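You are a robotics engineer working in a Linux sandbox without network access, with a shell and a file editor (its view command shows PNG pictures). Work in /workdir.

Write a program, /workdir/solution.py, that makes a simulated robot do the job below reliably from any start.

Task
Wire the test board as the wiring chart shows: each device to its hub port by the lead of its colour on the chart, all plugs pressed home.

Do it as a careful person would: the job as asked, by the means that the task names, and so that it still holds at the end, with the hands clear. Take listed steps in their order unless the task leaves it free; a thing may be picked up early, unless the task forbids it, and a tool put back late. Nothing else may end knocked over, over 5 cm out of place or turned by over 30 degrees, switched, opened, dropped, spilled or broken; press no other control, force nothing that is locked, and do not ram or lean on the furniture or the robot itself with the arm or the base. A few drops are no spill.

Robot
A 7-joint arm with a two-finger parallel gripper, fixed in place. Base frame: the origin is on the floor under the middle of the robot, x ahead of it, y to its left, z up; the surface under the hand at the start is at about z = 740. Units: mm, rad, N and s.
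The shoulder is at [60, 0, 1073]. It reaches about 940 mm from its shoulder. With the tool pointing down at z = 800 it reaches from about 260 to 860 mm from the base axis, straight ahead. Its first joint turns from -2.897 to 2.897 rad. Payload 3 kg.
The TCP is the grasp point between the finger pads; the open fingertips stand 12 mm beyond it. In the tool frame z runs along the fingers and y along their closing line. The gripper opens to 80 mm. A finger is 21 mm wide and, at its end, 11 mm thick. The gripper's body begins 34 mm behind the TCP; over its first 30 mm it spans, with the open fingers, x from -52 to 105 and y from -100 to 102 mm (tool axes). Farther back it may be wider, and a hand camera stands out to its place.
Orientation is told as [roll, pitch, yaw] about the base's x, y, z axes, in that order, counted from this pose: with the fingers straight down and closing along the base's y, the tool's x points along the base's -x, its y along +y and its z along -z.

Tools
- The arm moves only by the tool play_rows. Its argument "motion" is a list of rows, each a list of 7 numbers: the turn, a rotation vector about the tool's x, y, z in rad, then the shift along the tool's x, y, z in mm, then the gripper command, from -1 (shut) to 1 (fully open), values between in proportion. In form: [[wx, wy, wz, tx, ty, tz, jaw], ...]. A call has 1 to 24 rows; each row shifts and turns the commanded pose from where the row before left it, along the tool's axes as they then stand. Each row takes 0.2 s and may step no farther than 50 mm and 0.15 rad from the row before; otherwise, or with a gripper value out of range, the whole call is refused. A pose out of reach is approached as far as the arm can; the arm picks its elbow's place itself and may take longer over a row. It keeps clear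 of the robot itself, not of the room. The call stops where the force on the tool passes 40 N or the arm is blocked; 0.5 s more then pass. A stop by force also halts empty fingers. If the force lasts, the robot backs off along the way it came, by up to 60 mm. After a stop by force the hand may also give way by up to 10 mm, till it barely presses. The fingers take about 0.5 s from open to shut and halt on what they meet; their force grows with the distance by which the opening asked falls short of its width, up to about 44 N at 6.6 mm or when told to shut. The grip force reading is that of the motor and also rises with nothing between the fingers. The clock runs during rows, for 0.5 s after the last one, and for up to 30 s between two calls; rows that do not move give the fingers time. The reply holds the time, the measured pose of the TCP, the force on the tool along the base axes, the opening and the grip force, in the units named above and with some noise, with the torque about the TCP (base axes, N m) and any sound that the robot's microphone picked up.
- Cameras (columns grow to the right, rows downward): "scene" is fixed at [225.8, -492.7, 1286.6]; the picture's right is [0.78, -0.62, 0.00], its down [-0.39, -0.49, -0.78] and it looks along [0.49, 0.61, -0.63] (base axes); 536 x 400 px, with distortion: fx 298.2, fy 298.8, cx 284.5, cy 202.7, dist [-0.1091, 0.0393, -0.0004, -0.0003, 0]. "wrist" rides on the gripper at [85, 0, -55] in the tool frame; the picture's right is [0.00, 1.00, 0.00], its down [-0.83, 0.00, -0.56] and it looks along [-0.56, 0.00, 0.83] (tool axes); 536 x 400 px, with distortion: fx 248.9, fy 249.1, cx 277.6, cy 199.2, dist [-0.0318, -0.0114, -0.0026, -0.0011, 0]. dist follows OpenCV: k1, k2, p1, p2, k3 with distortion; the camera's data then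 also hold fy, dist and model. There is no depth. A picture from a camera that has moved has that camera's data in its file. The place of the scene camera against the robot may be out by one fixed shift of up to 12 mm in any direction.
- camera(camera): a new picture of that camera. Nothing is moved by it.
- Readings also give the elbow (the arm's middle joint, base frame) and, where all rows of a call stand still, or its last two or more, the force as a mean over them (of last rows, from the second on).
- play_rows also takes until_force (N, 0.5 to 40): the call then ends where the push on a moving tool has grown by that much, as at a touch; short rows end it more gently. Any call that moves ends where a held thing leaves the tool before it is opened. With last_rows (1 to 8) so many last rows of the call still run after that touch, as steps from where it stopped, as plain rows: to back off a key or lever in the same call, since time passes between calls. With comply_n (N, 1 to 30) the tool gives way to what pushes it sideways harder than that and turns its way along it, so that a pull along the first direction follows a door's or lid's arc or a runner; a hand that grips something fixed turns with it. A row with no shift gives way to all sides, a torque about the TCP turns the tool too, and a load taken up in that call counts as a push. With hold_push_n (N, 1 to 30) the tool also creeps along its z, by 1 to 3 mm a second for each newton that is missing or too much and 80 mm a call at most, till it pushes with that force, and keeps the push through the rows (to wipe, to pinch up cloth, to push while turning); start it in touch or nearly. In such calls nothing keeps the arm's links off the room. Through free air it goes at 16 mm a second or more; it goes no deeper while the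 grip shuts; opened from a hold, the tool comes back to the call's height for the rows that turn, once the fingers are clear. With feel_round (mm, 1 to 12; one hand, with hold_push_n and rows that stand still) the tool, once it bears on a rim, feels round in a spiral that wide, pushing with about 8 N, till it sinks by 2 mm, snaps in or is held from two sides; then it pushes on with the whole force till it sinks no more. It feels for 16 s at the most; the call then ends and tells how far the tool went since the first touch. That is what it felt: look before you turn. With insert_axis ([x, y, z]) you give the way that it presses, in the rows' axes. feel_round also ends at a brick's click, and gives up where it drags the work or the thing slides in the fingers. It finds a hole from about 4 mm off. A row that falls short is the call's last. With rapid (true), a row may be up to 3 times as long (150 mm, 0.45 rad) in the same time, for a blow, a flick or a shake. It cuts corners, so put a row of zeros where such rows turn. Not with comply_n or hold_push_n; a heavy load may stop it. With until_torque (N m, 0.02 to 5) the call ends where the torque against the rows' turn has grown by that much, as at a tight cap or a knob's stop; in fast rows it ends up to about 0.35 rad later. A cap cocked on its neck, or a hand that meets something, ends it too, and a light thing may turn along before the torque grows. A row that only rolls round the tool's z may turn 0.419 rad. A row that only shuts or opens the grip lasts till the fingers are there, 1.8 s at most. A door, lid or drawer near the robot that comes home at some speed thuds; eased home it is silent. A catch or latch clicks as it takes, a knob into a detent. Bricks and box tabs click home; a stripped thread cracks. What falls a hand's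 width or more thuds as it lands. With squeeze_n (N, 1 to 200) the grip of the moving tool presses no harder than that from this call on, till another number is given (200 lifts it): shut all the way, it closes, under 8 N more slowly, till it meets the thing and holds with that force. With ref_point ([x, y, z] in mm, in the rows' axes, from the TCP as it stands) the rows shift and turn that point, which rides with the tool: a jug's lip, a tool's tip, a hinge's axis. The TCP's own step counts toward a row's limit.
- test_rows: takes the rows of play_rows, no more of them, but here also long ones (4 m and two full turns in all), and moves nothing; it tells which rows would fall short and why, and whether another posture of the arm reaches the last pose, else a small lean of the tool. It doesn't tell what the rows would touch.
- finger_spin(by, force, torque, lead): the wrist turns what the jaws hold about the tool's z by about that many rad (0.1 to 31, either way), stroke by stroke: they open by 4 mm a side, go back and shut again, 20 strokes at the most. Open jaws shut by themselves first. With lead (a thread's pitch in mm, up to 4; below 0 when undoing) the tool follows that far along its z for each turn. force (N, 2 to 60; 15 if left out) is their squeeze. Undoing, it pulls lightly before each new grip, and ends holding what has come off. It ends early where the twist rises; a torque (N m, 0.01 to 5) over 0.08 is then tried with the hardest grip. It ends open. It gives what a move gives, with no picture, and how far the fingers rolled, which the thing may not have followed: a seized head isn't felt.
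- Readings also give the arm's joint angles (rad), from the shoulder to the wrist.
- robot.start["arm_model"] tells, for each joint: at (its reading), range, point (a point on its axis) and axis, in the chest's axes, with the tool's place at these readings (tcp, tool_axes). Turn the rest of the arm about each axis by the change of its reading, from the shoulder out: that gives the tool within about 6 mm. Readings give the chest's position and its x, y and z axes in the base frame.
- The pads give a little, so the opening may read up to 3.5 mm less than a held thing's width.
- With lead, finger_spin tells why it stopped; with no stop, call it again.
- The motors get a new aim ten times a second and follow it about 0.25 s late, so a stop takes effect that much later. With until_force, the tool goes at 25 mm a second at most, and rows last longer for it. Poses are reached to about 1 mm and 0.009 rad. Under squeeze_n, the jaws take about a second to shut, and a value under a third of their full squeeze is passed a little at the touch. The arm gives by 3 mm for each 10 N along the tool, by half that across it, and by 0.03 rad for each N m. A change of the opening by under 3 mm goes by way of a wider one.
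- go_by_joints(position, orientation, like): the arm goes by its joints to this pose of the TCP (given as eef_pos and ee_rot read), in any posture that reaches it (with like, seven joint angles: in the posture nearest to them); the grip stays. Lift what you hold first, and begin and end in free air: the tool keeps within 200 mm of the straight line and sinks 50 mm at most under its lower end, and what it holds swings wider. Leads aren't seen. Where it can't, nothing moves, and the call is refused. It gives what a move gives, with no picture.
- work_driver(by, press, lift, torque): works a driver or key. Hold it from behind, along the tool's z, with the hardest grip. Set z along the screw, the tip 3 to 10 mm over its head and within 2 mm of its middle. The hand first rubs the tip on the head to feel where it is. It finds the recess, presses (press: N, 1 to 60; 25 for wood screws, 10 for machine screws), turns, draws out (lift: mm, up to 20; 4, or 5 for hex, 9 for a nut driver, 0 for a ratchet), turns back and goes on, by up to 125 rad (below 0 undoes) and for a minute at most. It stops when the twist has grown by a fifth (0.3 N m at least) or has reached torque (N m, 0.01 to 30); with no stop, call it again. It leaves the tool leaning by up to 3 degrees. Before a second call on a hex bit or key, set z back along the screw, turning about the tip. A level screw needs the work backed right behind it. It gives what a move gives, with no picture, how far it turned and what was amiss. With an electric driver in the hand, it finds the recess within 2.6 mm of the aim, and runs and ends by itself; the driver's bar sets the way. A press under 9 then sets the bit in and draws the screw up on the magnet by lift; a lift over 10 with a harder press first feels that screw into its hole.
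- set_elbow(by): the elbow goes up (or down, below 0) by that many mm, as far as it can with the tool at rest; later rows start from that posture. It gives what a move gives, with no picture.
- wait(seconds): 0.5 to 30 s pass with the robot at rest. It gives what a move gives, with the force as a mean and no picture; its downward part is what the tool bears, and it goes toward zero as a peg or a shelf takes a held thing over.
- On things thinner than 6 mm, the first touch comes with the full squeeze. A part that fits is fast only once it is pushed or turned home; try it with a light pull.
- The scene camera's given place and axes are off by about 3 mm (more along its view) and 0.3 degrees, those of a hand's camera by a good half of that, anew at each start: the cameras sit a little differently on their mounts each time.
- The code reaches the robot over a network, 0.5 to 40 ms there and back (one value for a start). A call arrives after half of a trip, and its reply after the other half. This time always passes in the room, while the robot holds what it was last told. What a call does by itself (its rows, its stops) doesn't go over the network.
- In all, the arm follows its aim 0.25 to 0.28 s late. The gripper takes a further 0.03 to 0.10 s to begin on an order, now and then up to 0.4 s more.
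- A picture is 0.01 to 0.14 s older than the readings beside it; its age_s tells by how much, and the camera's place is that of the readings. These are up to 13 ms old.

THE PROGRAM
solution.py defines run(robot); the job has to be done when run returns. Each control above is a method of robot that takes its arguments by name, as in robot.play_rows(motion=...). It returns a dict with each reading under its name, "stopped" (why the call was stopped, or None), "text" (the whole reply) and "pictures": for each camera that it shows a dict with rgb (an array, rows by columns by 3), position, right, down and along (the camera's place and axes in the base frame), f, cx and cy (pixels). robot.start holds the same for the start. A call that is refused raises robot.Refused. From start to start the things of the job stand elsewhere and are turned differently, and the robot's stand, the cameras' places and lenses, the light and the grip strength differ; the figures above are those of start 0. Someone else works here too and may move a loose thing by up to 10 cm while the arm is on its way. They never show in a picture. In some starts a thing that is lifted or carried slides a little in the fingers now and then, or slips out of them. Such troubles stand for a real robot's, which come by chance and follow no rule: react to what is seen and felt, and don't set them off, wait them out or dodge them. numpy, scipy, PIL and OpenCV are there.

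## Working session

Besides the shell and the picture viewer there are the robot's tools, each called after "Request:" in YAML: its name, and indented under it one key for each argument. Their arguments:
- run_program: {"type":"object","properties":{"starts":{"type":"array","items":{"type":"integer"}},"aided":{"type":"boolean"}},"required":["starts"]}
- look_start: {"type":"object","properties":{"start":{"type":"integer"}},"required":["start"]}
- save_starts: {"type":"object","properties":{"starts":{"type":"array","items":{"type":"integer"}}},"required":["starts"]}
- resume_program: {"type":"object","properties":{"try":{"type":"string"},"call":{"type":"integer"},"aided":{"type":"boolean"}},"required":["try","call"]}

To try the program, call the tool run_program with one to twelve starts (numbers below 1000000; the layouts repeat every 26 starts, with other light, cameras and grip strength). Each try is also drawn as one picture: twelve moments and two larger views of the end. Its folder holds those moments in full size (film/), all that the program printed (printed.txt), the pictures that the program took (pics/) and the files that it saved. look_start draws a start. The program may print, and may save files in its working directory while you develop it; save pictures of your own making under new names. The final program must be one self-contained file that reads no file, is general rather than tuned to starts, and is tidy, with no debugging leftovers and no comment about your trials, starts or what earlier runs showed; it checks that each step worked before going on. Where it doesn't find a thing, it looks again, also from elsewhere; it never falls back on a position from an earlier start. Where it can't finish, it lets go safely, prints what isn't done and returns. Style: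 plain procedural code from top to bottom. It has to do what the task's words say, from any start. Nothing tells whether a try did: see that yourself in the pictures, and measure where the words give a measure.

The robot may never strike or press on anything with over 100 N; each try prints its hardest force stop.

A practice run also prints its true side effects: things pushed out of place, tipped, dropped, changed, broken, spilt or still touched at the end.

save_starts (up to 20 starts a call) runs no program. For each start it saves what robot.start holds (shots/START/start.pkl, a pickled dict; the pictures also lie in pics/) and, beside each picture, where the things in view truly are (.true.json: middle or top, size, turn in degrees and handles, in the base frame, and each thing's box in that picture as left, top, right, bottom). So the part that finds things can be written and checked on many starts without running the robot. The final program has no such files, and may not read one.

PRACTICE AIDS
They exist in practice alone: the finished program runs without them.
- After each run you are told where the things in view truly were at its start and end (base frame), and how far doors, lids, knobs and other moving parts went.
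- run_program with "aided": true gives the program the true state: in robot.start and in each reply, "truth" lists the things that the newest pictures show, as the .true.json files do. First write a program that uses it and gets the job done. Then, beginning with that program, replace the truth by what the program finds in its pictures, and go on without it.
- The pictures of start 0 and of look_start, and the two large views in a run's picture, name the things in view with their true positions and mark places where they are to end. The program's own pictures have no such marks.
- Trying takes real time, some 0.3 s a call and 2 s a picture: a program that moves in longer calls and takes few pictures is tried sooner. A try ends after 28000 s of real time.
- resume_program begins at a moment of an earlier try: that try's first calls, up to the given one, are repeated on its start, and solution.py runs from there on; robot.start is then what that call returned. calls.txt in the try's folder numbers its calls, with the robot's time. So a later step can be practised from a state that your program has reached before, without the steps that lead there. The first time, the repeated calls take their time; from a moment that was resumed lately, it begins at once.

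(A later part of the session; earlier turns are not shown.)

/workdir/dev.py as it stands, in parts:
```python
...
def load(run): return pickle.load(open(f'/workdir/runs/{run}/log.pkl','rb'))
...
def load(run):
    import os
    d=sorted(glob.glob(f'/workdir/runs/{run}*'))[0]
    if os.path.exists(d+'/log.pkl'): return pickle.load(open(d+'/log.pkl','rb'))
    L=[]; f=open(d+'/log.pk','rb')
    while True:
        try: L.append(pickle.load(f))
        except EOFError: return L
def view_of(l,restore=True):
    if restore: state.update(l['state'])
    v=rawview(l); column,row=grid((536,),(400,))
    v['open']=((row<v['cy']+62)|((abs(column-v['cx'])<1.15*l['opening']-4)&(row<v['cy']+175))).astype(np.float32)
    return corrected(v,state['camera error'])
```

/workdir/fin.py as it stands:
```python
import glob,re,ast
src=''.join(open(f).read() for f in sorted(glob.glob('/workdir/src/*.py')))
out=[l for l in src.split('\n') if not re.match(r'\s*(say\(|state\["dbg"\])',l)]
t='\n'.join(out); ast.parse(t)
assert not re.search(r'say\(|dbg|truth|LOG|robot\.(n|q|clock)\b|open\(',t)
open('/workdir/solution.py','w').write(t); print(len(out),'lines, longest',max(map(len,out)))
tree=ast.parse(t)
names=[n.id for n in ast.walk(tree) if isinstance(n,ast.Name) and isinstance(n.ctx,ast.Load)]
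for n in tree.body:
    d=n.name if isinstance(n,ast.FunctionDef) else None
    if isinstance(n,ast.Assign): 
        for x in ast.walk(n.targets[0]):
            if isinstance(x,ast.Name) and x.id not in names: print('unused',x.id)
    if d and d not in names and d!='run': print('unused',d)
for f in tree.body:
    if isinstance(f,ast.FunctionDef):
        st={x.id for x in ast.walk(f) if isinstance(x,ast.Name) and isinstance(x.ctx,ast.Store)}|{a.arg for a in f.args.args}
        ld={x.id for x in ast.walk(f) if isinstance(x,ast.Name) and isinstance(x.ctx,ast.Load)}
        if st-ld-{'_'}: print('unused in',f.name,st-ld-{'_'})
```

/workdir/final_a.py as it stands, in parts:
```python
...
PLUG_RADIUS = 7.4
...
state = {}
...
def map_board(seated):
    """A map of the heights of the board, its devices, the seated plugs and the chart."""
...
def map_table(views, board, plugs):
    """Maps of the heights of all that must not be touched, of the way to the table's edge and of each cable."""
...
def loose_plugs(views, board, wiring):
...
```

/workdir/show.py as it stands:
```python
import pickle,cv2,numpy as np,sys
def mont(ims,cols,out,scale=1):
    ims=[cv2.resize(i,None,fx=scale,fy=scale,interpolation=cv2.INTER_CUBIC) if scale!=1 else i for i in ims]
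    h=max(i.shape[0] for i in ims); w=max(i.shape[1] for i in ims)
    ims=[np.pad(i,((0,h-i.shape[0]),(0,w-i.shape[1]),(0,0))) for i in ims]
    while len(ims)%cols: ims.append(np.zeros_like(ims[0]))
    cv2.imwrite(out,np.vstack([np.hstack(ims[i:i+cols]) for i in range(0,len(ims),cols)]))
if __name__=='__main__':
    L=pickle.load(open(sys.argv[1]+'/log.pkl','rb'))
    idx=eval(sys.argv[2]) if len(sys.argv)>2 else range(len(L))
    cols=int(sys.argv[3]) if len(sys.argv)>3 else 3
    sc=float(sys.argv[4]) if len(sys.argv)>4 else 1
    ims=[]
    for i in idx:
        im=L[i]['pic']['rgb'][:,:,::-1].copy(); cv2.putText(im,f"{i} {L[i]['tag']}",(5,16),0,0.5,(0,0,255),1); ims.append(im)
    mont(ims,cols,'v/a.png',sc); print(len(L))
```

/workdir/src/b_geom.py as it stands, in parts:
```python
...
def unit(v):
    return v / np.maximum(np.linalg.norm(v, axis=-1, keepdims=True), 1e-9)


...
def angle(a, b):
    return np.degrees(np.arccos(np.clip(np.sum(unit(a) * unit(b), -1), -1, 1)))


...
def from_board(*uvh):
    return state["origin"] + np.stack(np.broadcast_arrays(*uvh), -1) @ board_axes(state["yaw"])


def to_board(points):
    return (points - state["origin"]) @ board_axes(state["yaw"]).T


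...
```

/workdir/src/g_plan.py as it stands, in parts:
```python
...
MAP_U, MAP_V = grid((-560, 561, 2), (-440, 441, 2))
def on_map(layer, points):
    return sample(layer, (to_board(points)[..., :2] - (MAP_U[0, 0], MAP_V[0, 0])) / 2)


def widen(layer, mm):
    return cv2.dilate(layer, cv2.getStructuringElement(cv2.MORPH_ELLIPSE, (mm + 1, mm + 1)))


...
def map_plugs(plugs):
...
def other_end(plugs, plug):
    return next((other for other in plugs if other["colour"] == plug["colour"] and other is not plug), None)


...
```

View /workdir/v/a.png

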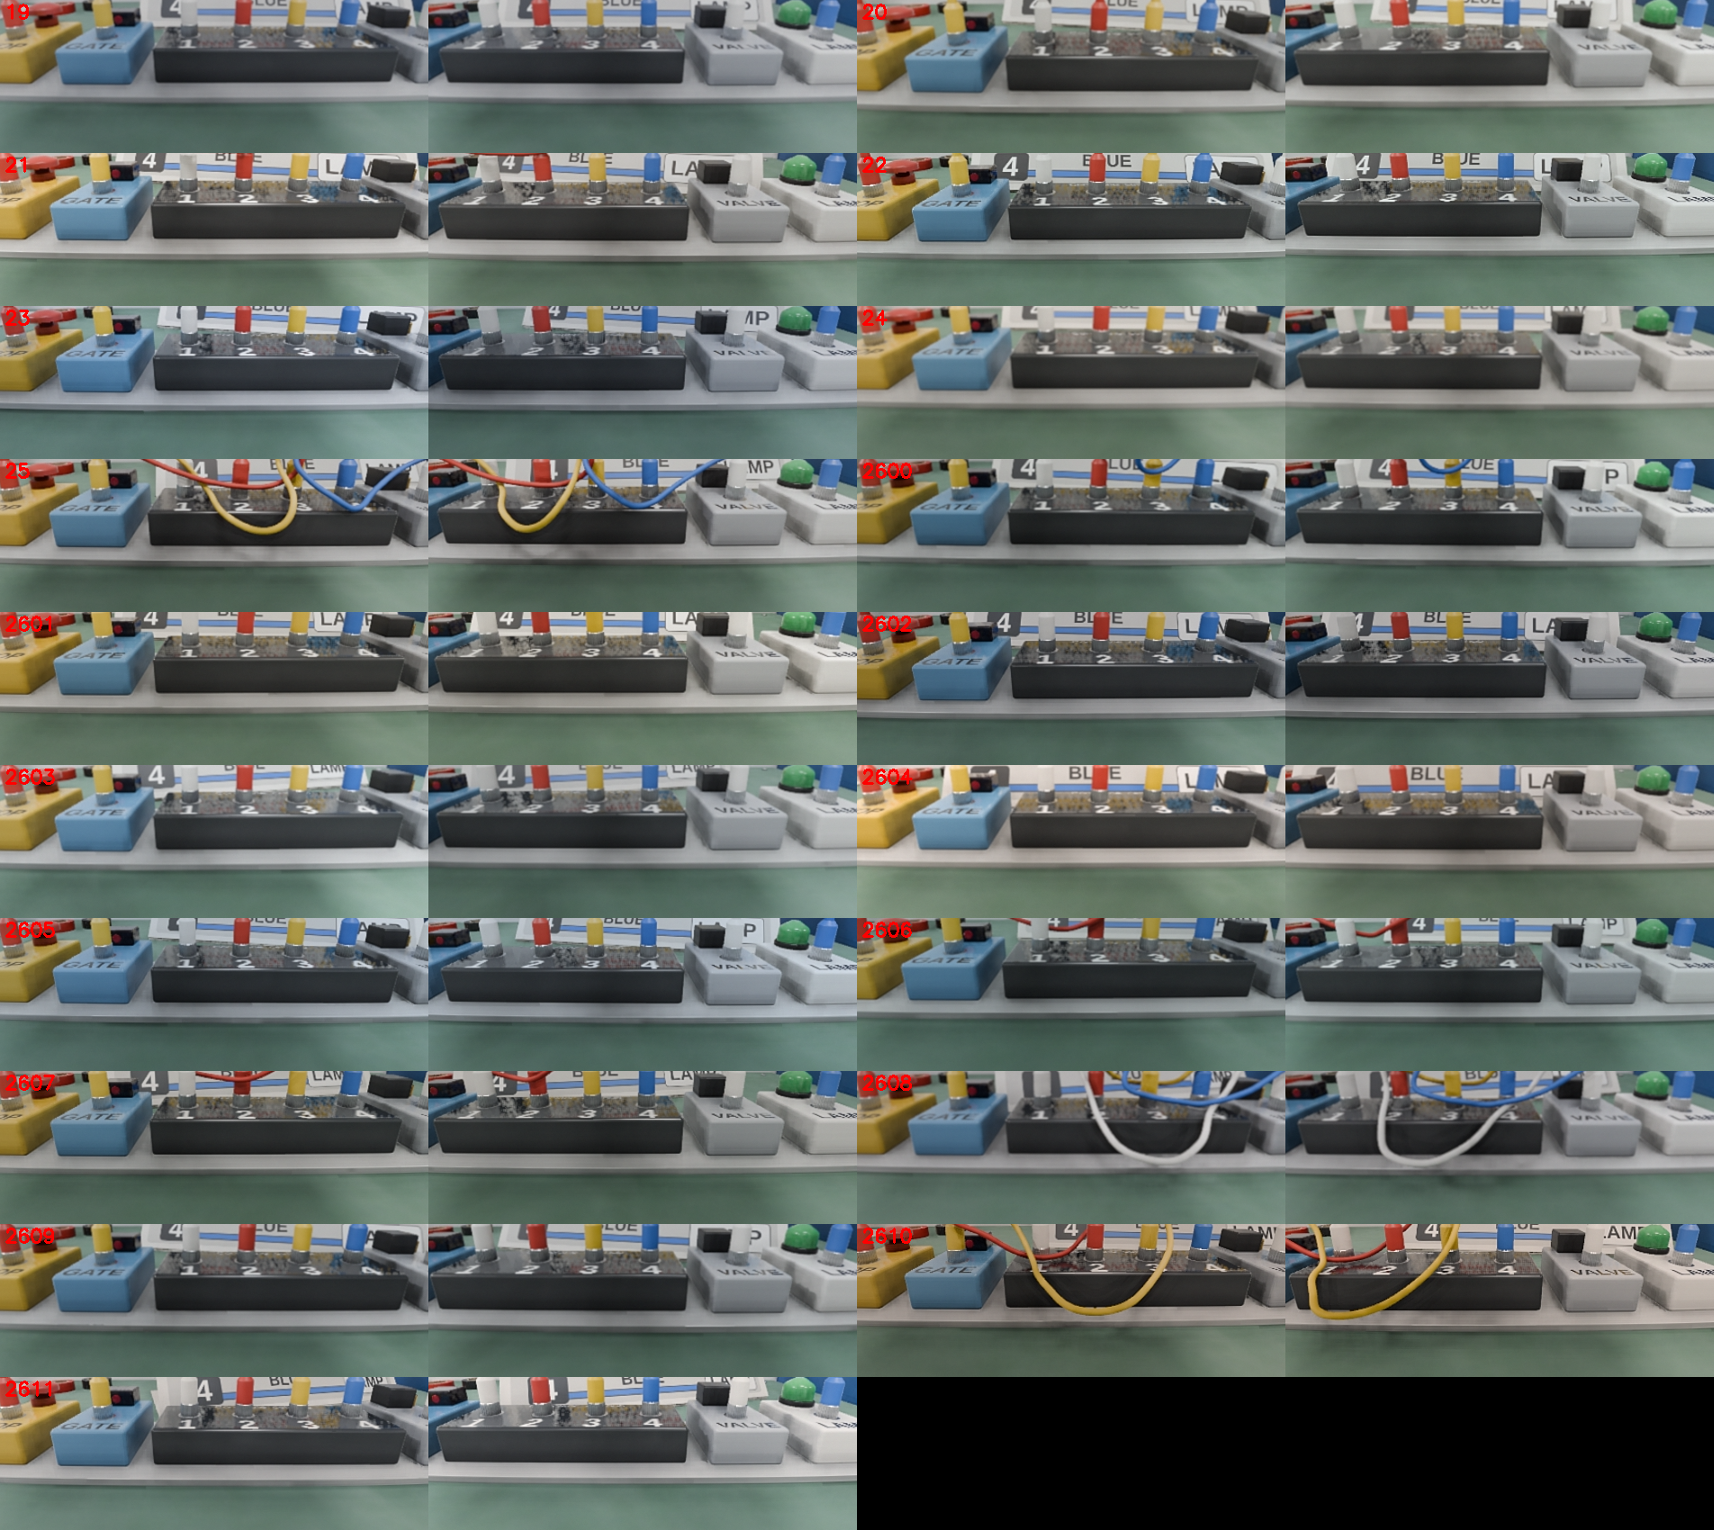

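Request:
run_program:
  starts: [2612,2613,2614,2615,2616,2617,2618]

```text
start 2612: the program ran to its end; ended at 657 s after 484 calls; force stops 0; side effects: none; picture: runs/034_start2612/film.png
truly, at the start (base frame, mm): red lead middle [255.0, 509.0, 744.0]; red plug middle [108.0, 650.0, 747.0], turned 47.0 degrees; red plug middle [404.0, 370.0, 748.0], turned 43.0 degrees; yellow lead middle [319.0, 579.0, 743.0]; yellow plug middle [181.0, 728.0, 747.0], turned 43.0 degrees; yellow plug middle [457.0, 428.0, 747.0], turned 43.0 degrees; white lead middle [176.0, 524.0, 743.0]; white plug middle [30.0, 667.0, 747.0], turned 45.0 degrees; white plug middle [320.0, 380.0, 747.0], turned 45.0 degrees; blue lead middle [329.0, 455.0, 743.0]; blue plug middle [220.0, 627.0, 747.0], turned 32.0 degrees; blue plug middle [438.0, 283.0, 747.0], turned 32.0 degrees
truly, at the end (base frame, mm): red lead middle [315.0, 719.0, 891.0]; red plug middle [236.0, 773.0, 792.0], turned 105.0 degrees; red plug middle [379.0, 638.0, 792.0], turned -113.0 degrees; yellow lead middle [361.0, 683.0, 892.0]; yellow plug middle [293.0, 717.0, 792.0], turned 112.0 degrees; yellow plug middle [412.0, 606.0, 792.0], turned -112.0 degrees; white lead middle [430.0, 618.0, 885.0]; white plug middle [348.0, 671.0, 792.0], turned 122.0 degrees; white plug middle [491.0, 519.0, 792.0], turned -112.0 degrees; blue lead middle [501.0, 537.0, 895.0]; blue plug middle [445.0, 573.0, 792.0], turned 112.0 degrees; blue plug middle [547.0, 462.0, 792.0], turned -113.0 degrees; suction cup middle [81.0, 803.0, 753.0], turned 45.0 degrees; buffer sleeve middle [0.0, 742.0, 752.0], turned 45.0 degrees; suction cup middle [36.0, 848.0, 753.0], turned 45.0 degrees;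 buffer sleeve middle [-42.0, 785.0, 752.0], turned 45.0 degrees
The board is wired.

start 2613: the program ran to its end; ended at 781 s after 547 calls; force stops 0; side effects: none; picture: runs/034_start2613/film.png
truly, at the start (base frame, mm): red lead middle [420.0, 421.0, 743.0]; red plug middle [280.0, 570.0, 747.0], turned 42.0 degrees; red plug middle [564.0, 277.0, 747.0], turned 45.0 degrees; yellow lead middle [474.0, 521.0, 743.0]; yellow plug middle [330.0, 665.0, 747.0], turned 45.0 degrees; yellow plug middle [617.0, 376.0, 747.0], turned 45.0 degrees; white lead middle [357.0, 467.0, 743.0]; white plug middle [225.0, 622.0, 747.0], turned 41.0 degrees; white plug middle [490.0, 312.0, 747.0], turned 40.0 degrees; blue lead middle [520.0, 426.0, 743.0]; blue plug middle [356.0, 547.0, 747.0], turned 54.0 degrees; blue plug middle [685.0, 305.0, 747.0], turned 54.0 degrees
truly, at the end (base frame, mm): red lead middle [467.0, 660.0, 884.0]; red plug middle [377.0, 703.0, 792.0], turned 67.0 degrees; red plug middle [521.0, 568.0, 792.0], turned -114.0 degrees; yellow lead middle [502.0, 597.0, 896.0]; yellow plug middle [435.0, 647.0, 793.0], turned -113.0 degrees; yellow plug middle [554.0, 535.0, 792.0], turned 113.0 degrees; white lead middle [565.0, 540.0, 888.0]; white plug middle [489.0, 600.0, 792.0], turned 113.0 degrees; white plug middle [632.0, 448.0, 792.0], turned -113.0 degrees; blue lead middle [643.0, 467.0, 895.0]; blue plug middle [586.0, 503.0, 792.0], turned 67.0 degrees; blue plug middle [689.0, 392.0, 792.0], turned -112.0 degrees; wiring chart middle [652.0, 703.0, 873.0], turned -45.0 degrees
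The board is wired.

start 2614: the program ran to its end; ended at 587 s after 423 calls; force stops 0; side effects: none; picture: runs/034_start2614/film.png
truly, at the start (base frame, mm): red lead middle [480.0, 438.0, 743.0]; red plug middle [334.0, 579.0, 747.0], turned 46.0 degrees; red plug middle [627.0, 296.0, 747.0], turned 46.0 degrees; yellow lead middle [527.0, 533.0, 743.0]; yellow plug middle [387.0, 682.0, 747.0], turned 43.0 degrees; yellow plug middle [666.0, 384.0, 747.0], turned 43.0 degrees; white lead middle [333.0, 543.0, 743.0]; white plug middle [212.0, 707.0, 747.0], turned 36.0 degrees; white plug middle [454.0, 379.0, 747.0], turned 36.0 degrees; blue lead middle [439.0, 526.0, 743.0]; blue plug middle [304.0, 678.0, 747.0], turned 41.0 degrees; blue plug middle [574.0, 373.0, 747.0], turned 41.0 degrees
truly, at the end (base frame, mm): red lead middle [465.0, 694.0, 868.0]; red plug middle [377.0, 773.0, 792.0], turned -68.0 degrees; red plug middle [521.0, 638.0, 792.0], turned -111.0 degrees; yellow lead middle [503.0, 676.0, 895.0]; yellow plug middle [434.0, 717.0, 792.0], turned 63.0 degrees; yellow plug middle [554.0, 606.0, 792.0], turned -112.0 degrees; white lead middle [565.0, 612.0, 887.0]; white plug middle [489.0, 671.0, 792.0], turned 112.0 degrees; white plug middle [632.0, 519.0, 792.0], turned -112.0 degrees; blue lead middle [643.0, 539.0, 895.0]; blue plug middle [586.0, 573.0, 792.0], turned 113.0 degrees; blue plug middle [689.0, 463.0, 793.0], turned -112.0 degrees; suction cup middle [222.0, 803.0, 753.0], turned 45.0 degrees; buffer sleeve middle [141.0, 742.0, 752.0], turned 45.0 degrees; suction cup middle [177.0, 848.0, 753.0], turned 45.0 degrees; buffer sleeve middle [99.0, 785.0, 752.0], turned 45.0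 degrees
The board is wired.

start 2615: the program ran to its end; ended at 727 s after 536 calls; force stops 0; side effects: none; picture: runs/034_start2615/film.png
truly, at the start (base frame, mm): red lead middle [370.0, 497.0, 743.0]; red plug middle [216.0, 631.0, 747.0], turned 48.0 degrees; red plug middle [530.0, 371.0, 747.0], turned 50.0 degrees; yellow lead middle [502.0, 547.0, 743.0]; yellow plug middle [351.0, 684.0, 747.0], turned 48.0 degrees; yellow plug middle [653.0, 410.0, 747.0], turned 48.0 degrees; white lead middle [503.0, 423.0, 743.0]; white plug middle [341.0, 547.0, 747.0], turned 51.0 degrees; white plug middle [669.0, 306.0, 747.0], turned 56.0 degrees; blue lead middle [551.0, 466.0, 743.0]; blue plug middle [395.0, 597.0, 747.0], turned 50.0 degrees; blue plug middle [707.0, 335.0, 747.0], turned 50.0 degrees
truly, at the end (base frame, mm): red lead middle [494.0, 692.0, 888.0]; red plug middle [413.0, 738.0, 792.0], turned 112.0 degrees; red plug middle [557.0, 603.0, 792.0], turned -113.0 degrees; yellow lead middle [549.0, 634.0, 893.0]; yellow plug middle [470.0, 681.0, 792.0], turned 67.0 degrees; yellow plug middle [589.0, 571.0, 792.0], turned -158.0 degrees; white lead middle [615.0, 561.0, 887.0]; white plug middle [524.0, 636.0, 792.0], turned 70.0 degrees; white plug middle [668.0, 484.0, 792.0], turned -157.0 degrees; blue lead middle [680.0, 505.0, 894.0]; blue plug middle [621.0, 538.0, 792.0], turned 111.0 degrees; blue plug middle [724.0, 427.0, 792.0], turned -113.0 degrees; suction cup middle [258.0, 768.0, 753.0], turned 45.0 degrees; buffer sleeve middle [177.0, 707.0, 752.0], turned 45.0 degrees; suction cup middle [213.0, 812.0, 753.0], turned 45.0 degrees; buffer sleeve middle [135.0, 750.0, 752.0], turned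 45.0 degrees
The board is wired.

start 2616: the program ran to its end; ended at 822 s after 603 calls; force stops 0; side effects: none; picture: runs/034_start2616/film.png
truly, at the start (base frame, mm): red lead middle [393.0, 502.0, 743.0]; red plug middle [233.0, 628.0, 747.0], turned 52.0 degrees; red plug middle [554.0, 377.0, 747.0], turned 52.0 degrees; yellow lead middle [376.0, 607.0, 743.0]; yellow plug middle [245.0, 763.0, 747.0], turned 41.0 degrees; yellow plug middle [508.0, 452.0, 747.0], turned 40.0 degrees; white lead middle [344.0, 459.0, 743.0]; white plug middle [172.0, 568.0, 747.0], turned 58.0 degrees; white plug middle [516.0, 350.0, 747.0], turned 58.0 degrees; blue lead middle [287.0, 670.0, 743.0]; blue plug middle [376.0, 488.0, 747.0], turned 15.0 degrees
truly, at the end (base frame, mm): red lead middle [345.0, 749.0, 892.0]; red plug middle [272.0, 809.0, 792.0], turned 158.0 degrees; red plug middle [415.0, 674.0, 792.0], turned -112.0 degrees; yellow lead middle [396.0, 713.0, 894.0]; yellow plug middle [328.0, 752.0, 792.0], turned 67.0 degrees; yellow plug middle [448.0, 641.0, 792.0], turned -112.0 degrees; white lead middle [462.0, 647.0, 888.0]; white plug middle [383.0, 706.0, 792.0], turned 112.0 degrees; white plug middle [527.0, 555.0, 792.0], turned -112.0 degrees; blue lead middle [540.0, 573.0, 895.0]; blue plug middle [480.0, 609.0, 792.0], turned 66.0 degrees; blue plug middle [583.0, 497.0, 792.0], turned -112.0 degrees; suction cup middle [116.0, 839.0, 753.0], turned 45.0 degrees; buffer sleeve middle [36.0, 778.0, 752.0], turned 45.0 degrees; suction cup middle [72.0, 883.0, 753.0], turned 45.0 degrees; buffer sleeve middle [-7.0, 820.0, 752.0], turned 45.0 degrees
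The board is wired.

start 2617: the program ran to its end; ended at 776 s after 565 calls; force stops 0; side effects: none; picture: runs/034_start2617/film.png
truly, at the start (base frame, mm): red lead middle [532.0, 369.0, 743.0]; red plug middle [403.0, 527.0, 747.0], turned 39.0 degrees; red plug middle [661.0, 211.0, 747.0], turned 39.0 degrees; yellow lead middle [483.0, 497.0, 743.0]; yellow plug middle [350.0, 651.0, 747.0], turned 42.0 degrees; yellow plug middle [635.0, 365.0, 748.0], turned 55.0 degrees; white lead middle [387.0, 450.0, 743.0]; white plug middle [284.0, 626.0, 747.0], turned 30.0 degrees; white plug middle [490.0, 274.0, 747.0], turned 30.0 degrees; blue lead middle [537.0, 383.0, 746.0]; blue plug middle [374.0, 323.0, 747.0], turned 137.0 degrees; blue plug middle [695.0, 293.0, 747.0], turned 43.0 degrees
truly, at the end (base frame, mm): red lead middle [507.0, 582.0, 842.0]; red plug middle [413.0, 668.0, 792.0], turned -150.0 degrees; red plug middle [556.0, 532.0, 792.0], turned -113.0 degrees; yellow lead middle [510.0, 535.0, 792.0]; yellow plug middle [469.0, 611.0, 792.0], turned 157.0 degrees; yellow plug middle [589.0, 501.0, 793.0], turned 158.0 degrees; white lead middle [611.0, 490.0, 889.0]; white plug middle [524.0, 565.0, 792.0], turned 67.0 degrees; white plug middle [667.0, 413.0, 792.0], turned -158.0 degrees; blue lead middle [671.0, 396.0, 891.0]; blue plug middle [621.0, 467.0, 792.0], turned 66.0 degrees; blue plug middle [724.0, 356.0, 792.0], turned -112.0 degrees; buffer sleeve middle [302.0, 530.0, 752.0], turned -148.0 degrees; suction cup middle [257.0, 697.0, 753.0], turned 45.0 degrees; suction cup middle [213.0, 742.0, 753.0], turned 45.0 degrees; buffer sleeve middle [133.0, 680.0, 752.0], turned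 44.0 degrees
The board is wired.

start 2618: the program ran to its end; ended at 763 s after 549 calls; force stops 0; side effects: none; picture: runs/034_start2618/film.png
truly, at the start (base frame, mm): red lead middle [585.0, 417.0, 743.0]; red plug middle [406.0, 513.0, 747.0], turned 65.0 degrees; red plug middle [762.0, 314.0, 747.0], turned 60.0 degrees; yellow lead middle [526.0, 526.0, 743.0]; yellow plug middle [375.0, 662.0, 747.0], turned 48.0 degrees; yellow plug middle [678.0, 389.0, 747.0], turned 48.0 degrees; white lead middle [375.0, 474.0, 743.0]; white plug middle [228.0, 616.0, 747.0], turned 46.0 degrees; white plug middle [521.0, 332.0, 747.0], turned 46.0 degrees; blue lead middle [501.0, 445.0, 743.0]; blue plug middle [357.0, 589.0, 747.0], turned 45.0 degrees; blue plug middle [646.0, 302.0, 747.0], turned 45.0 degrees; buffer sleeve middle [177.0, 707.0, 752.0], turned 45.0 degrees; buffer sleeve middle [134.0, 750.0, 752.0], turned 45.0 degrees; buffer sleeve middle [92.0, 792.0, 752.0], turned 45.0 degrees
truly, at the end (base frame, mm): red lead middle [507.0, 678.0, 888.0]; red plug middle [413.0, 738.0, 792.0], turned 0.0 degrees; red plug middle [557.0, 603.0, 792.0], turned -113.0 degrees; yellow lead middle [535.0, 635.0, 895.0]; yellow plug middle [469.0, 682.0, 792.0], turned 110.0 degrees; yellow plug middle [589.0, 570.0, 792.0], turned -157.0 degrees; white lead middle [601.0, 575.0, 888.0]; white plug middle [524.0, 636.0, 792.0], turned 112.0 degrees; white plug middle [668.0, 484.0, 792.0], turned -113.0 degrees; blue lead middle [680.0, 506.0, 893.0]; blue plug middle [621.0, 538.0, 792.0], turned 112.0 degrees; blue plug middle [724.0, 427.0, 792.0], turned -112.0 degrees; wiring chart middle [755.0, 713.0, 873.0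], turned -44.0 degrees
The board is wired.
```

```bash
cd /workdir && python3 - <<'E'
import glob,cv2,numpy as np
from show import mont
fs=sorted(glob.glob('runs/034_start2617/film/*.png'))
ims=[]
for f in fs:
    im=cv2.imread(f); cv2.putText(im,f.split('/')[-1],(5,20),0,0.7,(0,0,255),2); ims.append(im)
print(ims[0].shape)
mont(ims,4,'v/a.png',0.85)
E
python3 - <<'E'
from dev import *
for r in ('031_start43',):
    L=load(r)
    for i in (0,3,8,10,len(L)-1):
        print(i,[(p['name'],p['centre'],p.get('yaw')) for p in L[i]['truth'] or [] if 'sleeve' in p['name']])
E
ls shots | tr '\n' ' '
```

```text
(400, 640, 3)
0 []
3 []
8 [('buffer sleeve', [177.0, 636.0, 752.0], 45.0), ('buffer sleeve', [134.0, 679.0, 752.0], 45.0)]
10 []
95 []
0 1 10 11 12 13 14 15 16 17 18 2 26 27 28 29 3 30 31 32 33 34 35 36 37 38 39 4 40 41 42 43 44 5 52 6 7 8 9 
```

View /workdir/v/a.png

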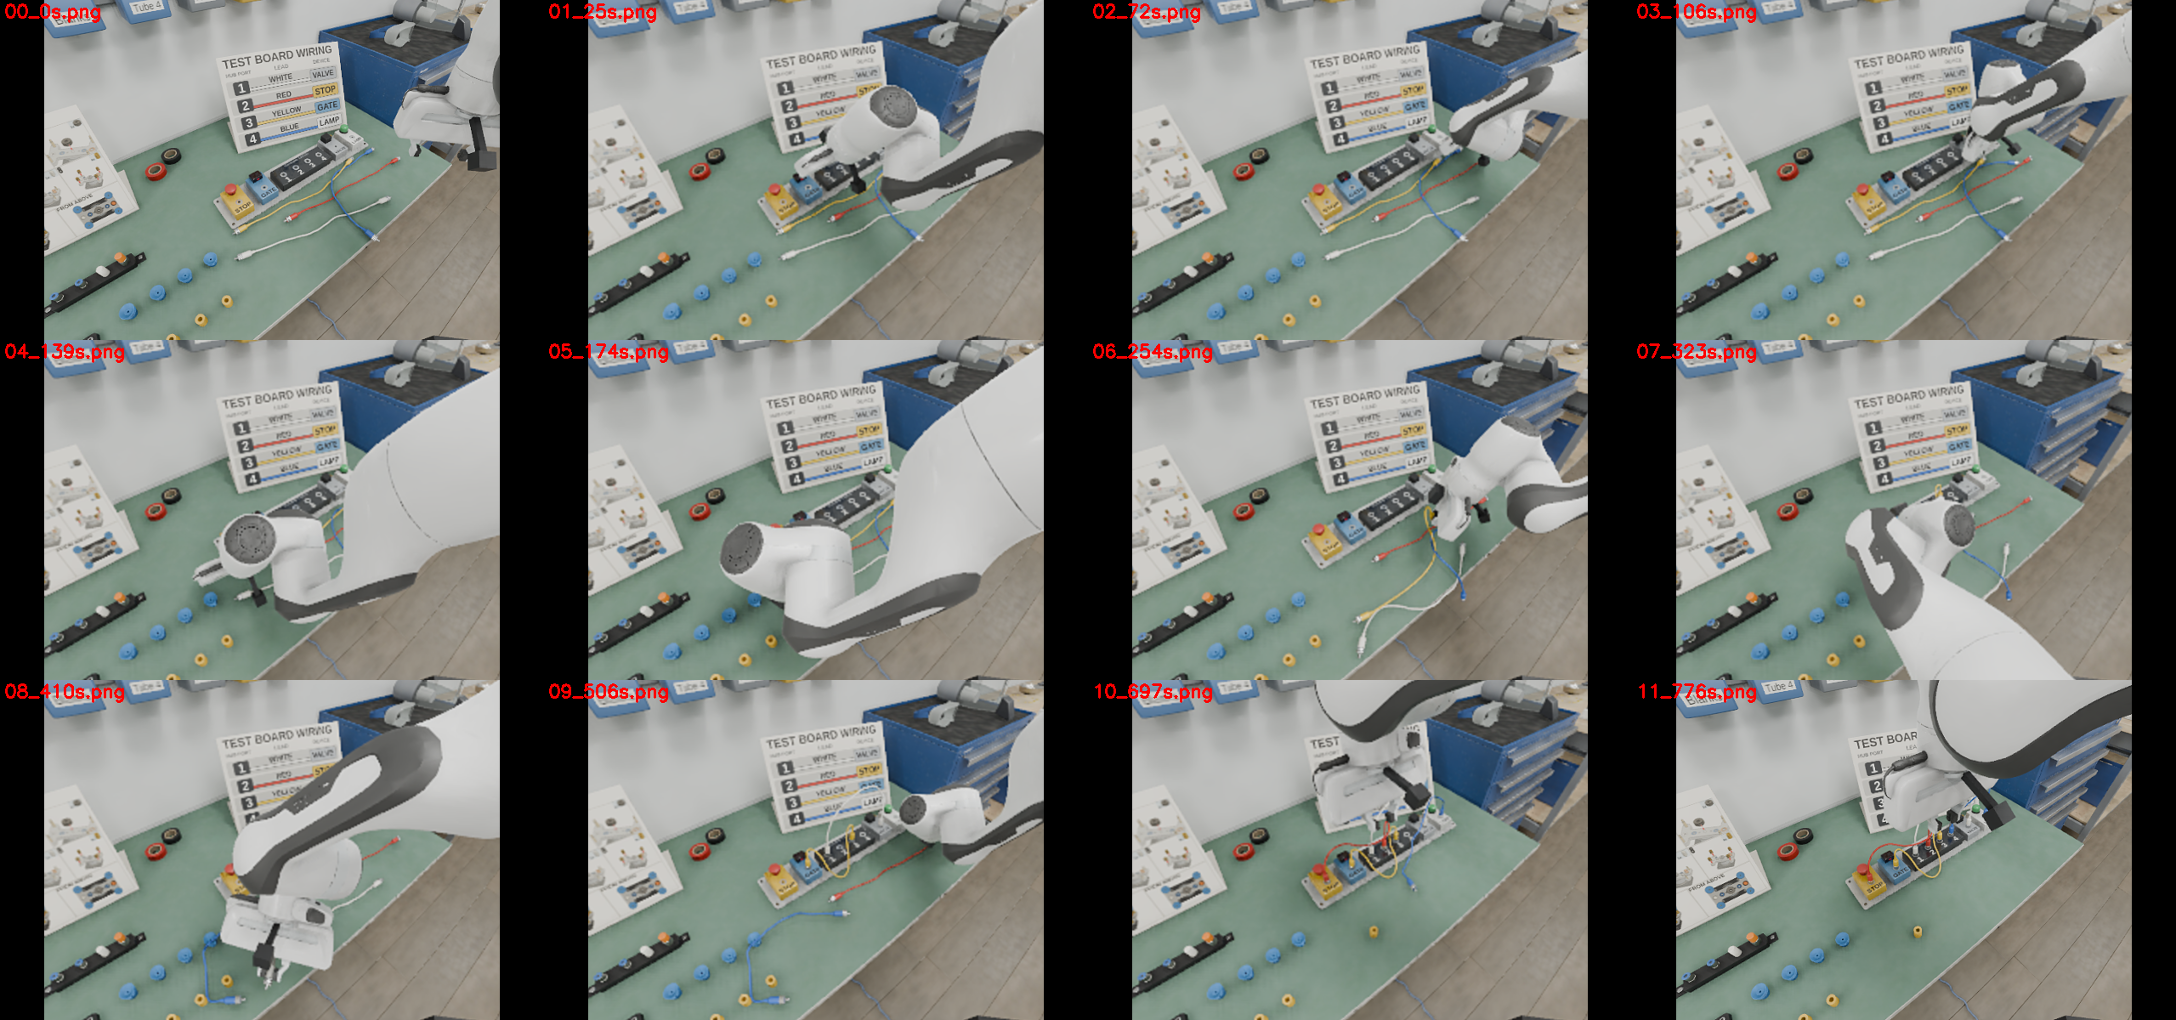

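```bash
cd /workdir && python3 - <<'E'
import glob,cv2,numpy as np,json
from show import mont
d='runs/034_start2617'
calls=[l.split() for l in open(d+'/calls.txt')]
cams=[(int(c[0]),float(c[1])) for c in calls if c[3]=='camera']
fs=sorted(glob.glob(d+'/pics/*_wrist.png'),key=lambda f:int(f.split('/')[-1].split('_')[0]))
print(len(cams),len(fs),[f.split('/')[-1] for f in fs[:5]])
fs=fs[-len(cams):]
for i,((n,t),f) in enumerate(zip(cams,fs)):
    if 230<t<640: print(i,n,t,f.split('/')[-1],json.load(open(f[:-3]+'json'))['position'],end=' | ')
E
```

```text
91 92 ['000_wrist.png', '004_wrist.png', '008_wrist.png', '012_wrist.png', '017_wrist.png']
26 137 237.8 163_wrist.png [495.7, 402.9, 928.2] | 27 153 259.4 181_wrist.png [511.1, 423.5, 807.6] | 28 162 269.4 191_wrist.png [478.1, 390.6, 832.7] | 29 168 277.3 197_wrist.png [532.2, 293.1, 1089.8] | 30 171 279.6 200_wrist.png [421.4, 362.6, 1120.4] | 31 174 282.0 203_wrist.png [350.3, 477.6, 1089.2] | 32 179 297.1 209_wrist.png [298.1, 482.6, 922.7] | 33 193 316.3 224_wrist.png [393.2, 534.5, 798.8] | 34 202 326.7 234_wrist.png [357.2, 499.2, 821.1] | 35 208 334.4 240_wrist.png [350.3, 477.2, 1090.5] | 36 211 336.8 243_wrist.png [419.2, 364.9, 1118.4] | 37 214 339.1 246_wrist.png [534.6, 290.9, 1090.0] | 38 219 351.9 252_wrist.png [598.8, 318.6, 856.3] | 39 239 379.7 273_wrist.png [349.4, 476.5, 1090.8] | 40 242 382.1 276_wrist.png [421.6, 363.6, 1119.5] | 41 245 384.4 279_wrist.png [532.9, 292.8, 1090.7] | 42 250 399.9 285_wrist.png [169.7, 548.0, 921.4] | 43 264 416.8 300_wrist.png [446.4, 486.9, 805.3] | 44 273 427.3 309_wrist.png [412.4, 453.6, 830.3] | 45 279 433.4 316_wrist.png [350.1, 478.6, 1088.6] | 46 282 435.8 319_wrist.png [419.5, 361.7, 1121.8] | 47 285 438.1 322_wrist.png [534.2, 295.1, 1088.3] | 48 290 449.5 327_wrist.png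 [456.6, 287.0, 922.3] | 49 305 467.2 343_wrist.png [589.7, 335.6, 804.4] | 50 314 477.9 352_wrist.png [556.4, 302.2, 828.8] | 51 320 484.2 359_wrist.png [533.7, 293.2, 1089.3] | 52 323 486.7 362_wrist.png [421.2, 363.5, 1119.0] | 53 326 489.1 365_wrist.png [348.9, 477.4, 1090.7] | 54 331 498.2 370_wrist.png [667.2, 203.3, 921.6] | 55 343 515.6 383_wrist.png [478.5, 455.8, 805.6] | 56 351 525.9 391_wrist.png [444.0, 420.8, 826.8] | 57 357 533.6 398_wrist.png [352.5, 476.1, 1090.0] | 58 360 535.8 401_wrist.png [418.1, 363.9, 1120.8] | 59 363 538.2 404_wrist.png [535.3, 294.3, 1090.4] | 60 368 548.2 409_wrist.png [437.7, 495.3, 914.6] | 61 384 569.6 426_wrist.png [351.0, 474.8, 1088.9] | 62 387 571.7 429_wrist.png [420.8, 364.0, 1120.0] | 63 390 574.1 432_wrist.png [531.9, 291.9, 1089.3] | 64 395 582.3 437_wrist.png [325.2, 462.4, 923.1] | 65 408 598.3 451_wrist.png [336.7, 590.0, 804.3] | 66 417 608.2 460_wrist.png [303.5, 556.9, 829.0] | 67 423 614.3 466_wrist.png [349.1, 476.0, 1089.9] | 68 426 616.7 469_wrist.png [422.3, 365.1, 1119.7] | 69 429 619.0 472_wrist.png [531.7, 291.7, 1089.8] | 70 434 626.4 478_wrist.png [367.3, 430.3, 875.8] | 
```

```bash
cd /workdir && python3 - <<'E'
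import cv2
from show import mont
ims=[]
for n in (240,246,252,273,398,409,426,466):
    im=cv2.imread(f'runs/034_start2617/pics/{n}_wrist.png')[::-1,::-1].copy(); cv2.putText(im,str(n),(5,20),0,0.7,(0,0,255),2); ims.append(im)
mont(ims,4,'v/a.png',0.9)
E
sed -n 219,239p runs/034_start2617/calls.txt | tr '\n' ';'
```

```text
219 351.9 s camera;220 354.6 s play_rows;221 355.5 s play_rows;222 356.3 s play_rows;223 357.0 s play_rows;224 358.3 s play_rows;225 359.0 s play_rows;226 359.7 s play_rows;227 360.5 s play_rows;228 361.8 s play_rows;229 363.4 s play_rows;230 363.4 s test_rows;231 365.9 s play_rows;232 367.0 s play_rows;233 373.0 s play_rows;234 374.3 s play_rows;235 375.6 s play_rows;236 377.6 s go_by_joints;237 378.7 s play_rows;238 379.7 s wait;239 379.7 s camera;
```

View /workdir/v/a.png

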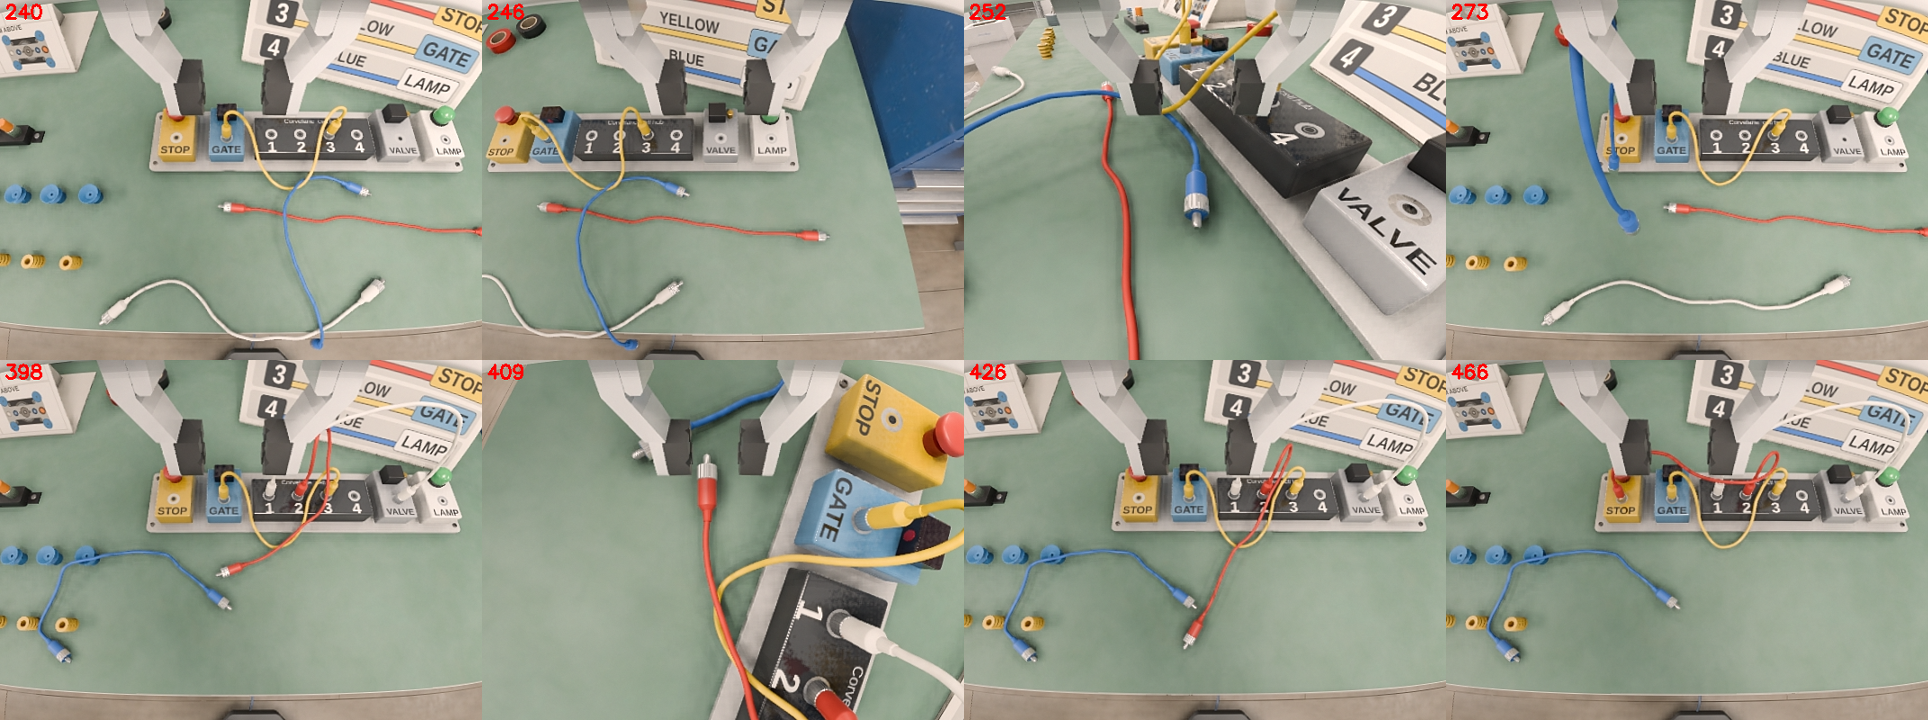

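```bash
cd /workdir && cat > t_ride.py <<'E'
from dev import *
from multiprocessing import Pool
def one(d):
    try: L=load(d)
    except Exception: return []
    out=[]; first={}
    for i,l in enumerate(L):
        for p in l['truth'] or []:
            if l['tag'].startswith(('wire_up','close_in')) and p['name'].endswith((' plug',' lead')) and p['centre'][2]>(850 if 'plug' in p['name'] else 930): out.append((d,i,l['tag'],p['name'],p['centre'][2]))
            if ('sleeve' in p['name'] or 'cup' in p['name']) and abs(p.get('yaw',45)-45)>5: out.append((d,i,p['name'],p['centre'],p.get('yaw')))
    return out[:3]
ds=[d.split('/')[-1] for d in sorted(glob.glob('runs/0[123]*_start*')) if 14<=int(d[5:8])<=31]
with Pool(4) as p: R=p.map(one,ds)
print(len(ds))
for r in R:
    if r: print(r)
E
python3 t_ride.py
```

```text
64
```

```bash
cd /workdir && cat > solution.py <<'E'
def run(robot):
    r=robot.wait(seconds=0.5); print(r['eef_pos'],r['ee_rot'],r['opening'],r['joint angles'])
    robot.camera(camera='wrist'); robot.camera(camera='scene')
E
sed -n 214,240p runs/034_start2617/calls.txt | tr '\n' ';'
```

```text
214 339.1 s camera;215 345.7 s test_rows;216 347.0 s play_rows;217 350.9 s play_rows;218 351.9 s wait;219 351.9 s camera;220 354.6 s play_rows;221 355.5 s play_rows;222 356.3 s play_rows;223 357.0 s play_rows;224 358.3 s play_rows;225 359.0 s play_rows;226 359.7 s play_rows;227 360.5 s play_rows;228 361.8 s play_rows;229 363.4 s play_rows;230 363.4 s test_rows;231 365.9 s play_rows;232 367.0 s play_rows;233 373.0 s play_rows;234 374.3 s play_rows;235 375.6 s play_rows;236 377.6 s go_by_joints;237 378.7 s play_rows;238 379.7 s wait;239 379.7 s camera;240 381.1 s play_rows;
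```

Request:
resume_program:
  try: "034_start2617"
  call: 233
  aided: true

```text
start 2617: the program ran to its end; ended at 382 s after 3 calls; force stops 1, the hardest at 40 N; side effects: none; picture: runs/035_start2617/film.png
truly, at the start (base frame, mm): red lead middle [532.0, 369.0, 743.0]; red plug middle [403.0, 527.0, 747.0], turned 39.0 degrees; red plug middle [661.0, 211.0, 747.0], turned 39.0 degrees; yellow lead middle [483.0, 497.0, 743.0]; yellow plug middle [350.0, 651.0, 747.0], turned 42.0 degrees; yellow plug middle [635.0, 365.0, 748.0], turned 55.0 degrees; white lead middle [387.0, 450.0, 743.0]; white plug middle [284.0, 626.0, 747.0], turned 30.0 degrees; white plug middle [490.0, 274.0, 747.0], turned 30.0 degrees; blue lead middle [537.0, 383.0, 746.0]; blue plug middle [374.0, 323.0, 747.0], turned 137.0 degrees; blue plug middle [695.0, 293.0, 747.0], turned 43.0 degrees
truly, at the end (base frame, mm): red lead middle [531.0, 368.0, 743.0]; red plug middle [403.0, 527.0, 747.0], turned 41.0 degrees; yellow lead middle [423.0, 494.0, 749.0]; yellow plug middle [339.0, 638.0, 747.0], turned 64.0 degrees; yellow plug middle [445.0, 323.0, 747.0], turned -124.0 degrees; white lead middle [317.0, 425.0, 747.0]; white plug middle [172.0, 563.0, 747.0], turned 58.0 degrees; white plug middle [471.0, 298.0, 747.0], turned -112.0 degrees; blue lead middle [581.0, 437.0, 773.0]; blue plug middle [477.0, 529.0, 756.0], turned 82.0 degrees; buffer sleeve middle [177.0, 636.0, 752.0], turned 45.0 degrees; suction cup middle [257.0, 697.0, 753.0], turned 45.0 degrees; buffer sleeve middle [134.0, 679.0, 752.0], turned 45.0 degrees; suction cup middle [213.0, 742.0, 753.0], turned 45.0 degrees
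[404.8, 387.2, 756.8] [0.004, -0.204, 1.522] 25.5 [0.723, 0.539, 0.152, 2.353, 0.485, 0.11, -1.154]
```

```bash
cd /workdir && python3 fin.py && cmp solution.py final_a.py && cp -r src src_034 && cat > t_far.py <<'E'
from dev import *
from multiprocessing import Pool
import os
def surveys(L):
    i=0
    while i<len(L):
        j=i
        while j<len(L) and L[j]['tag'].startswith('wire_up'): j+=1
        if j-i>=3: yield j-3,j
        i=j+1
def one(d):
    L=load(d); out=[]
    wiring={'port 1':'white','VALVE':'white','port 2':'red','STOP':'red','port 3':'yellow','GATE':'yellow','port 4':'blue','LAMP':'blue'}
    for a,b in list(surveys(L))[:7:2]:
        views=[view_of(l) for l in L[a:b]]
        board=map_board(state['seated']); plugs=loose_plugs(views,board,wiring); maps=map_table(views,board,plugs)
        out.append((d,a,dict(state),plugs,{'cables':{c:(m*255).astype(np.uint8) for c,m in maps['cables'].items()},'solid':maps['solid'].astype(np.uint8),'edge':maps['edge'].astype(np.float16)}))
    return out
ds=[d.split('/')[-1] for d in sorted(glob.glob('runs/028_start*')+glob.glob('runs/031_start*'))]
with Pool(4) as p: R=sum(p.map(one,ds),[])
pickle.dump(R,open('v/far.pk','wb')); print(len(R))
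E
time python3 t_far.py
```

```text
1250 lines, longest 121
92
real	5m19.663s
user	10m18.097s
sys	0m5.436s
```

```bash
cd /workdir && cat > t_far2.py <<'E'
from dev import *
R=pickle.load(open('v/far.pk','rb'))
def far_end(maps, plug):
    cable = maps["cables"][plug["colour"]] > 0.5
    _, pieces = cv2.connectedComponents(widen(np.uint8(cable | (map_plugs([plug]) > 0)), 24))
    own = pieces == on_map(pieces.astype(np.float32), plug["middle"][None, None]).item()
    ways = np.vstack([from_board(MAP_U, MAP_V, PLUG_RADIUS)[cable & own] - plug["middle"], -100 * plug["axis"]])
    return plug["middle"] + 380 * unit(ways[np.argmax(np.linalg.norm(ways, axis=1))])
old=[];new=[];lone=0;n=0;t=0
for d,a,st,plugs,m in R:
    state.update(st); maps={'cables':{c:x/np.float32(255) for c,x in m['cables'].items()}}
    bulky=np.float32((m['solid']==32)&(map_board(state['seated'])==0))
    for p in plugs:
        n+=1
        way=p['middle']+np.arange(0,121,8)[:,None]*unit(from_board(0,-120,PLUG_RADIUS)-p['middle'])
        if on_map(widen(bulky,20),way[None]).max()>0: print('among',d,a,p['colour'],to_board(p['middle']).round())
        o=other_end(plugs,p)
        if o is None:
            if not any({'port 1':'white','VALVE':'white','port 2':'red','STOP':'red','port 3':'yellow','GATE':'yellow','port 4':'blue','LAMP':'blue'}[s]==p['colour'] for s in state['seated']):
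                lone+=1; print('lone',d,a,p['colour'],to_board(p['middle']).round(),to_board(far_end(maps,p)).round(),to_board(p['middle']-380*p['axis']).round())
            continue
        t0=time.time(); f=far_end(maps,p); t+=time.time()-t0
        old.append(angle(-p['axis']*(1,1,0),o['middle']-p['middle'])); new.append(angle((f-p['middle'])*(1,1,0),o['middle']-p['middle']))
print(n,lone,t/len(old)); print(np.percentile(old,[50,75,90,95,99,100]).round()); print(np.percentile(new,[50,75,90,95,99,100]).round())
print('min u',sorted(round(to_board(p['middle'])[0]) for d,a,st,plugs,m in R for p in plugs if not state.update(st))[:10])
E
python3 t_far2.py
```

```text
among 028_start0 23 yellow [  85. -128.    7.]
among 028_start0 44 yellow [  85. -128.    7.]
among 028_start10 23 red [ -90. -171.    7.]
among 028_start10 23 yellow [-136. -140.    7.]
among 028_start10 23 blue [-173. -151.    7.]
among 028_start10 23 white [ 112. -247.    7.]
lone 031_start29 17 red [-195. -176.    7.] [ 185. -178.    7.] [ 185. -178.    7.]
among 031_start29 17 yellow [ 318. -211.    7.]
lone 031_start43 24 red [ 276. -154.    7.] [-101. -112.    7.] [-102. -123.    7.]
668 2 0.022931673005223273
[  1.  12.  30.  39.  62. 113.]
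[ 1.  1.  1.  5. 15. 85.]
min u [-332, -314, -313, -313, -313, -308, -308, -292, -290, -290]
```

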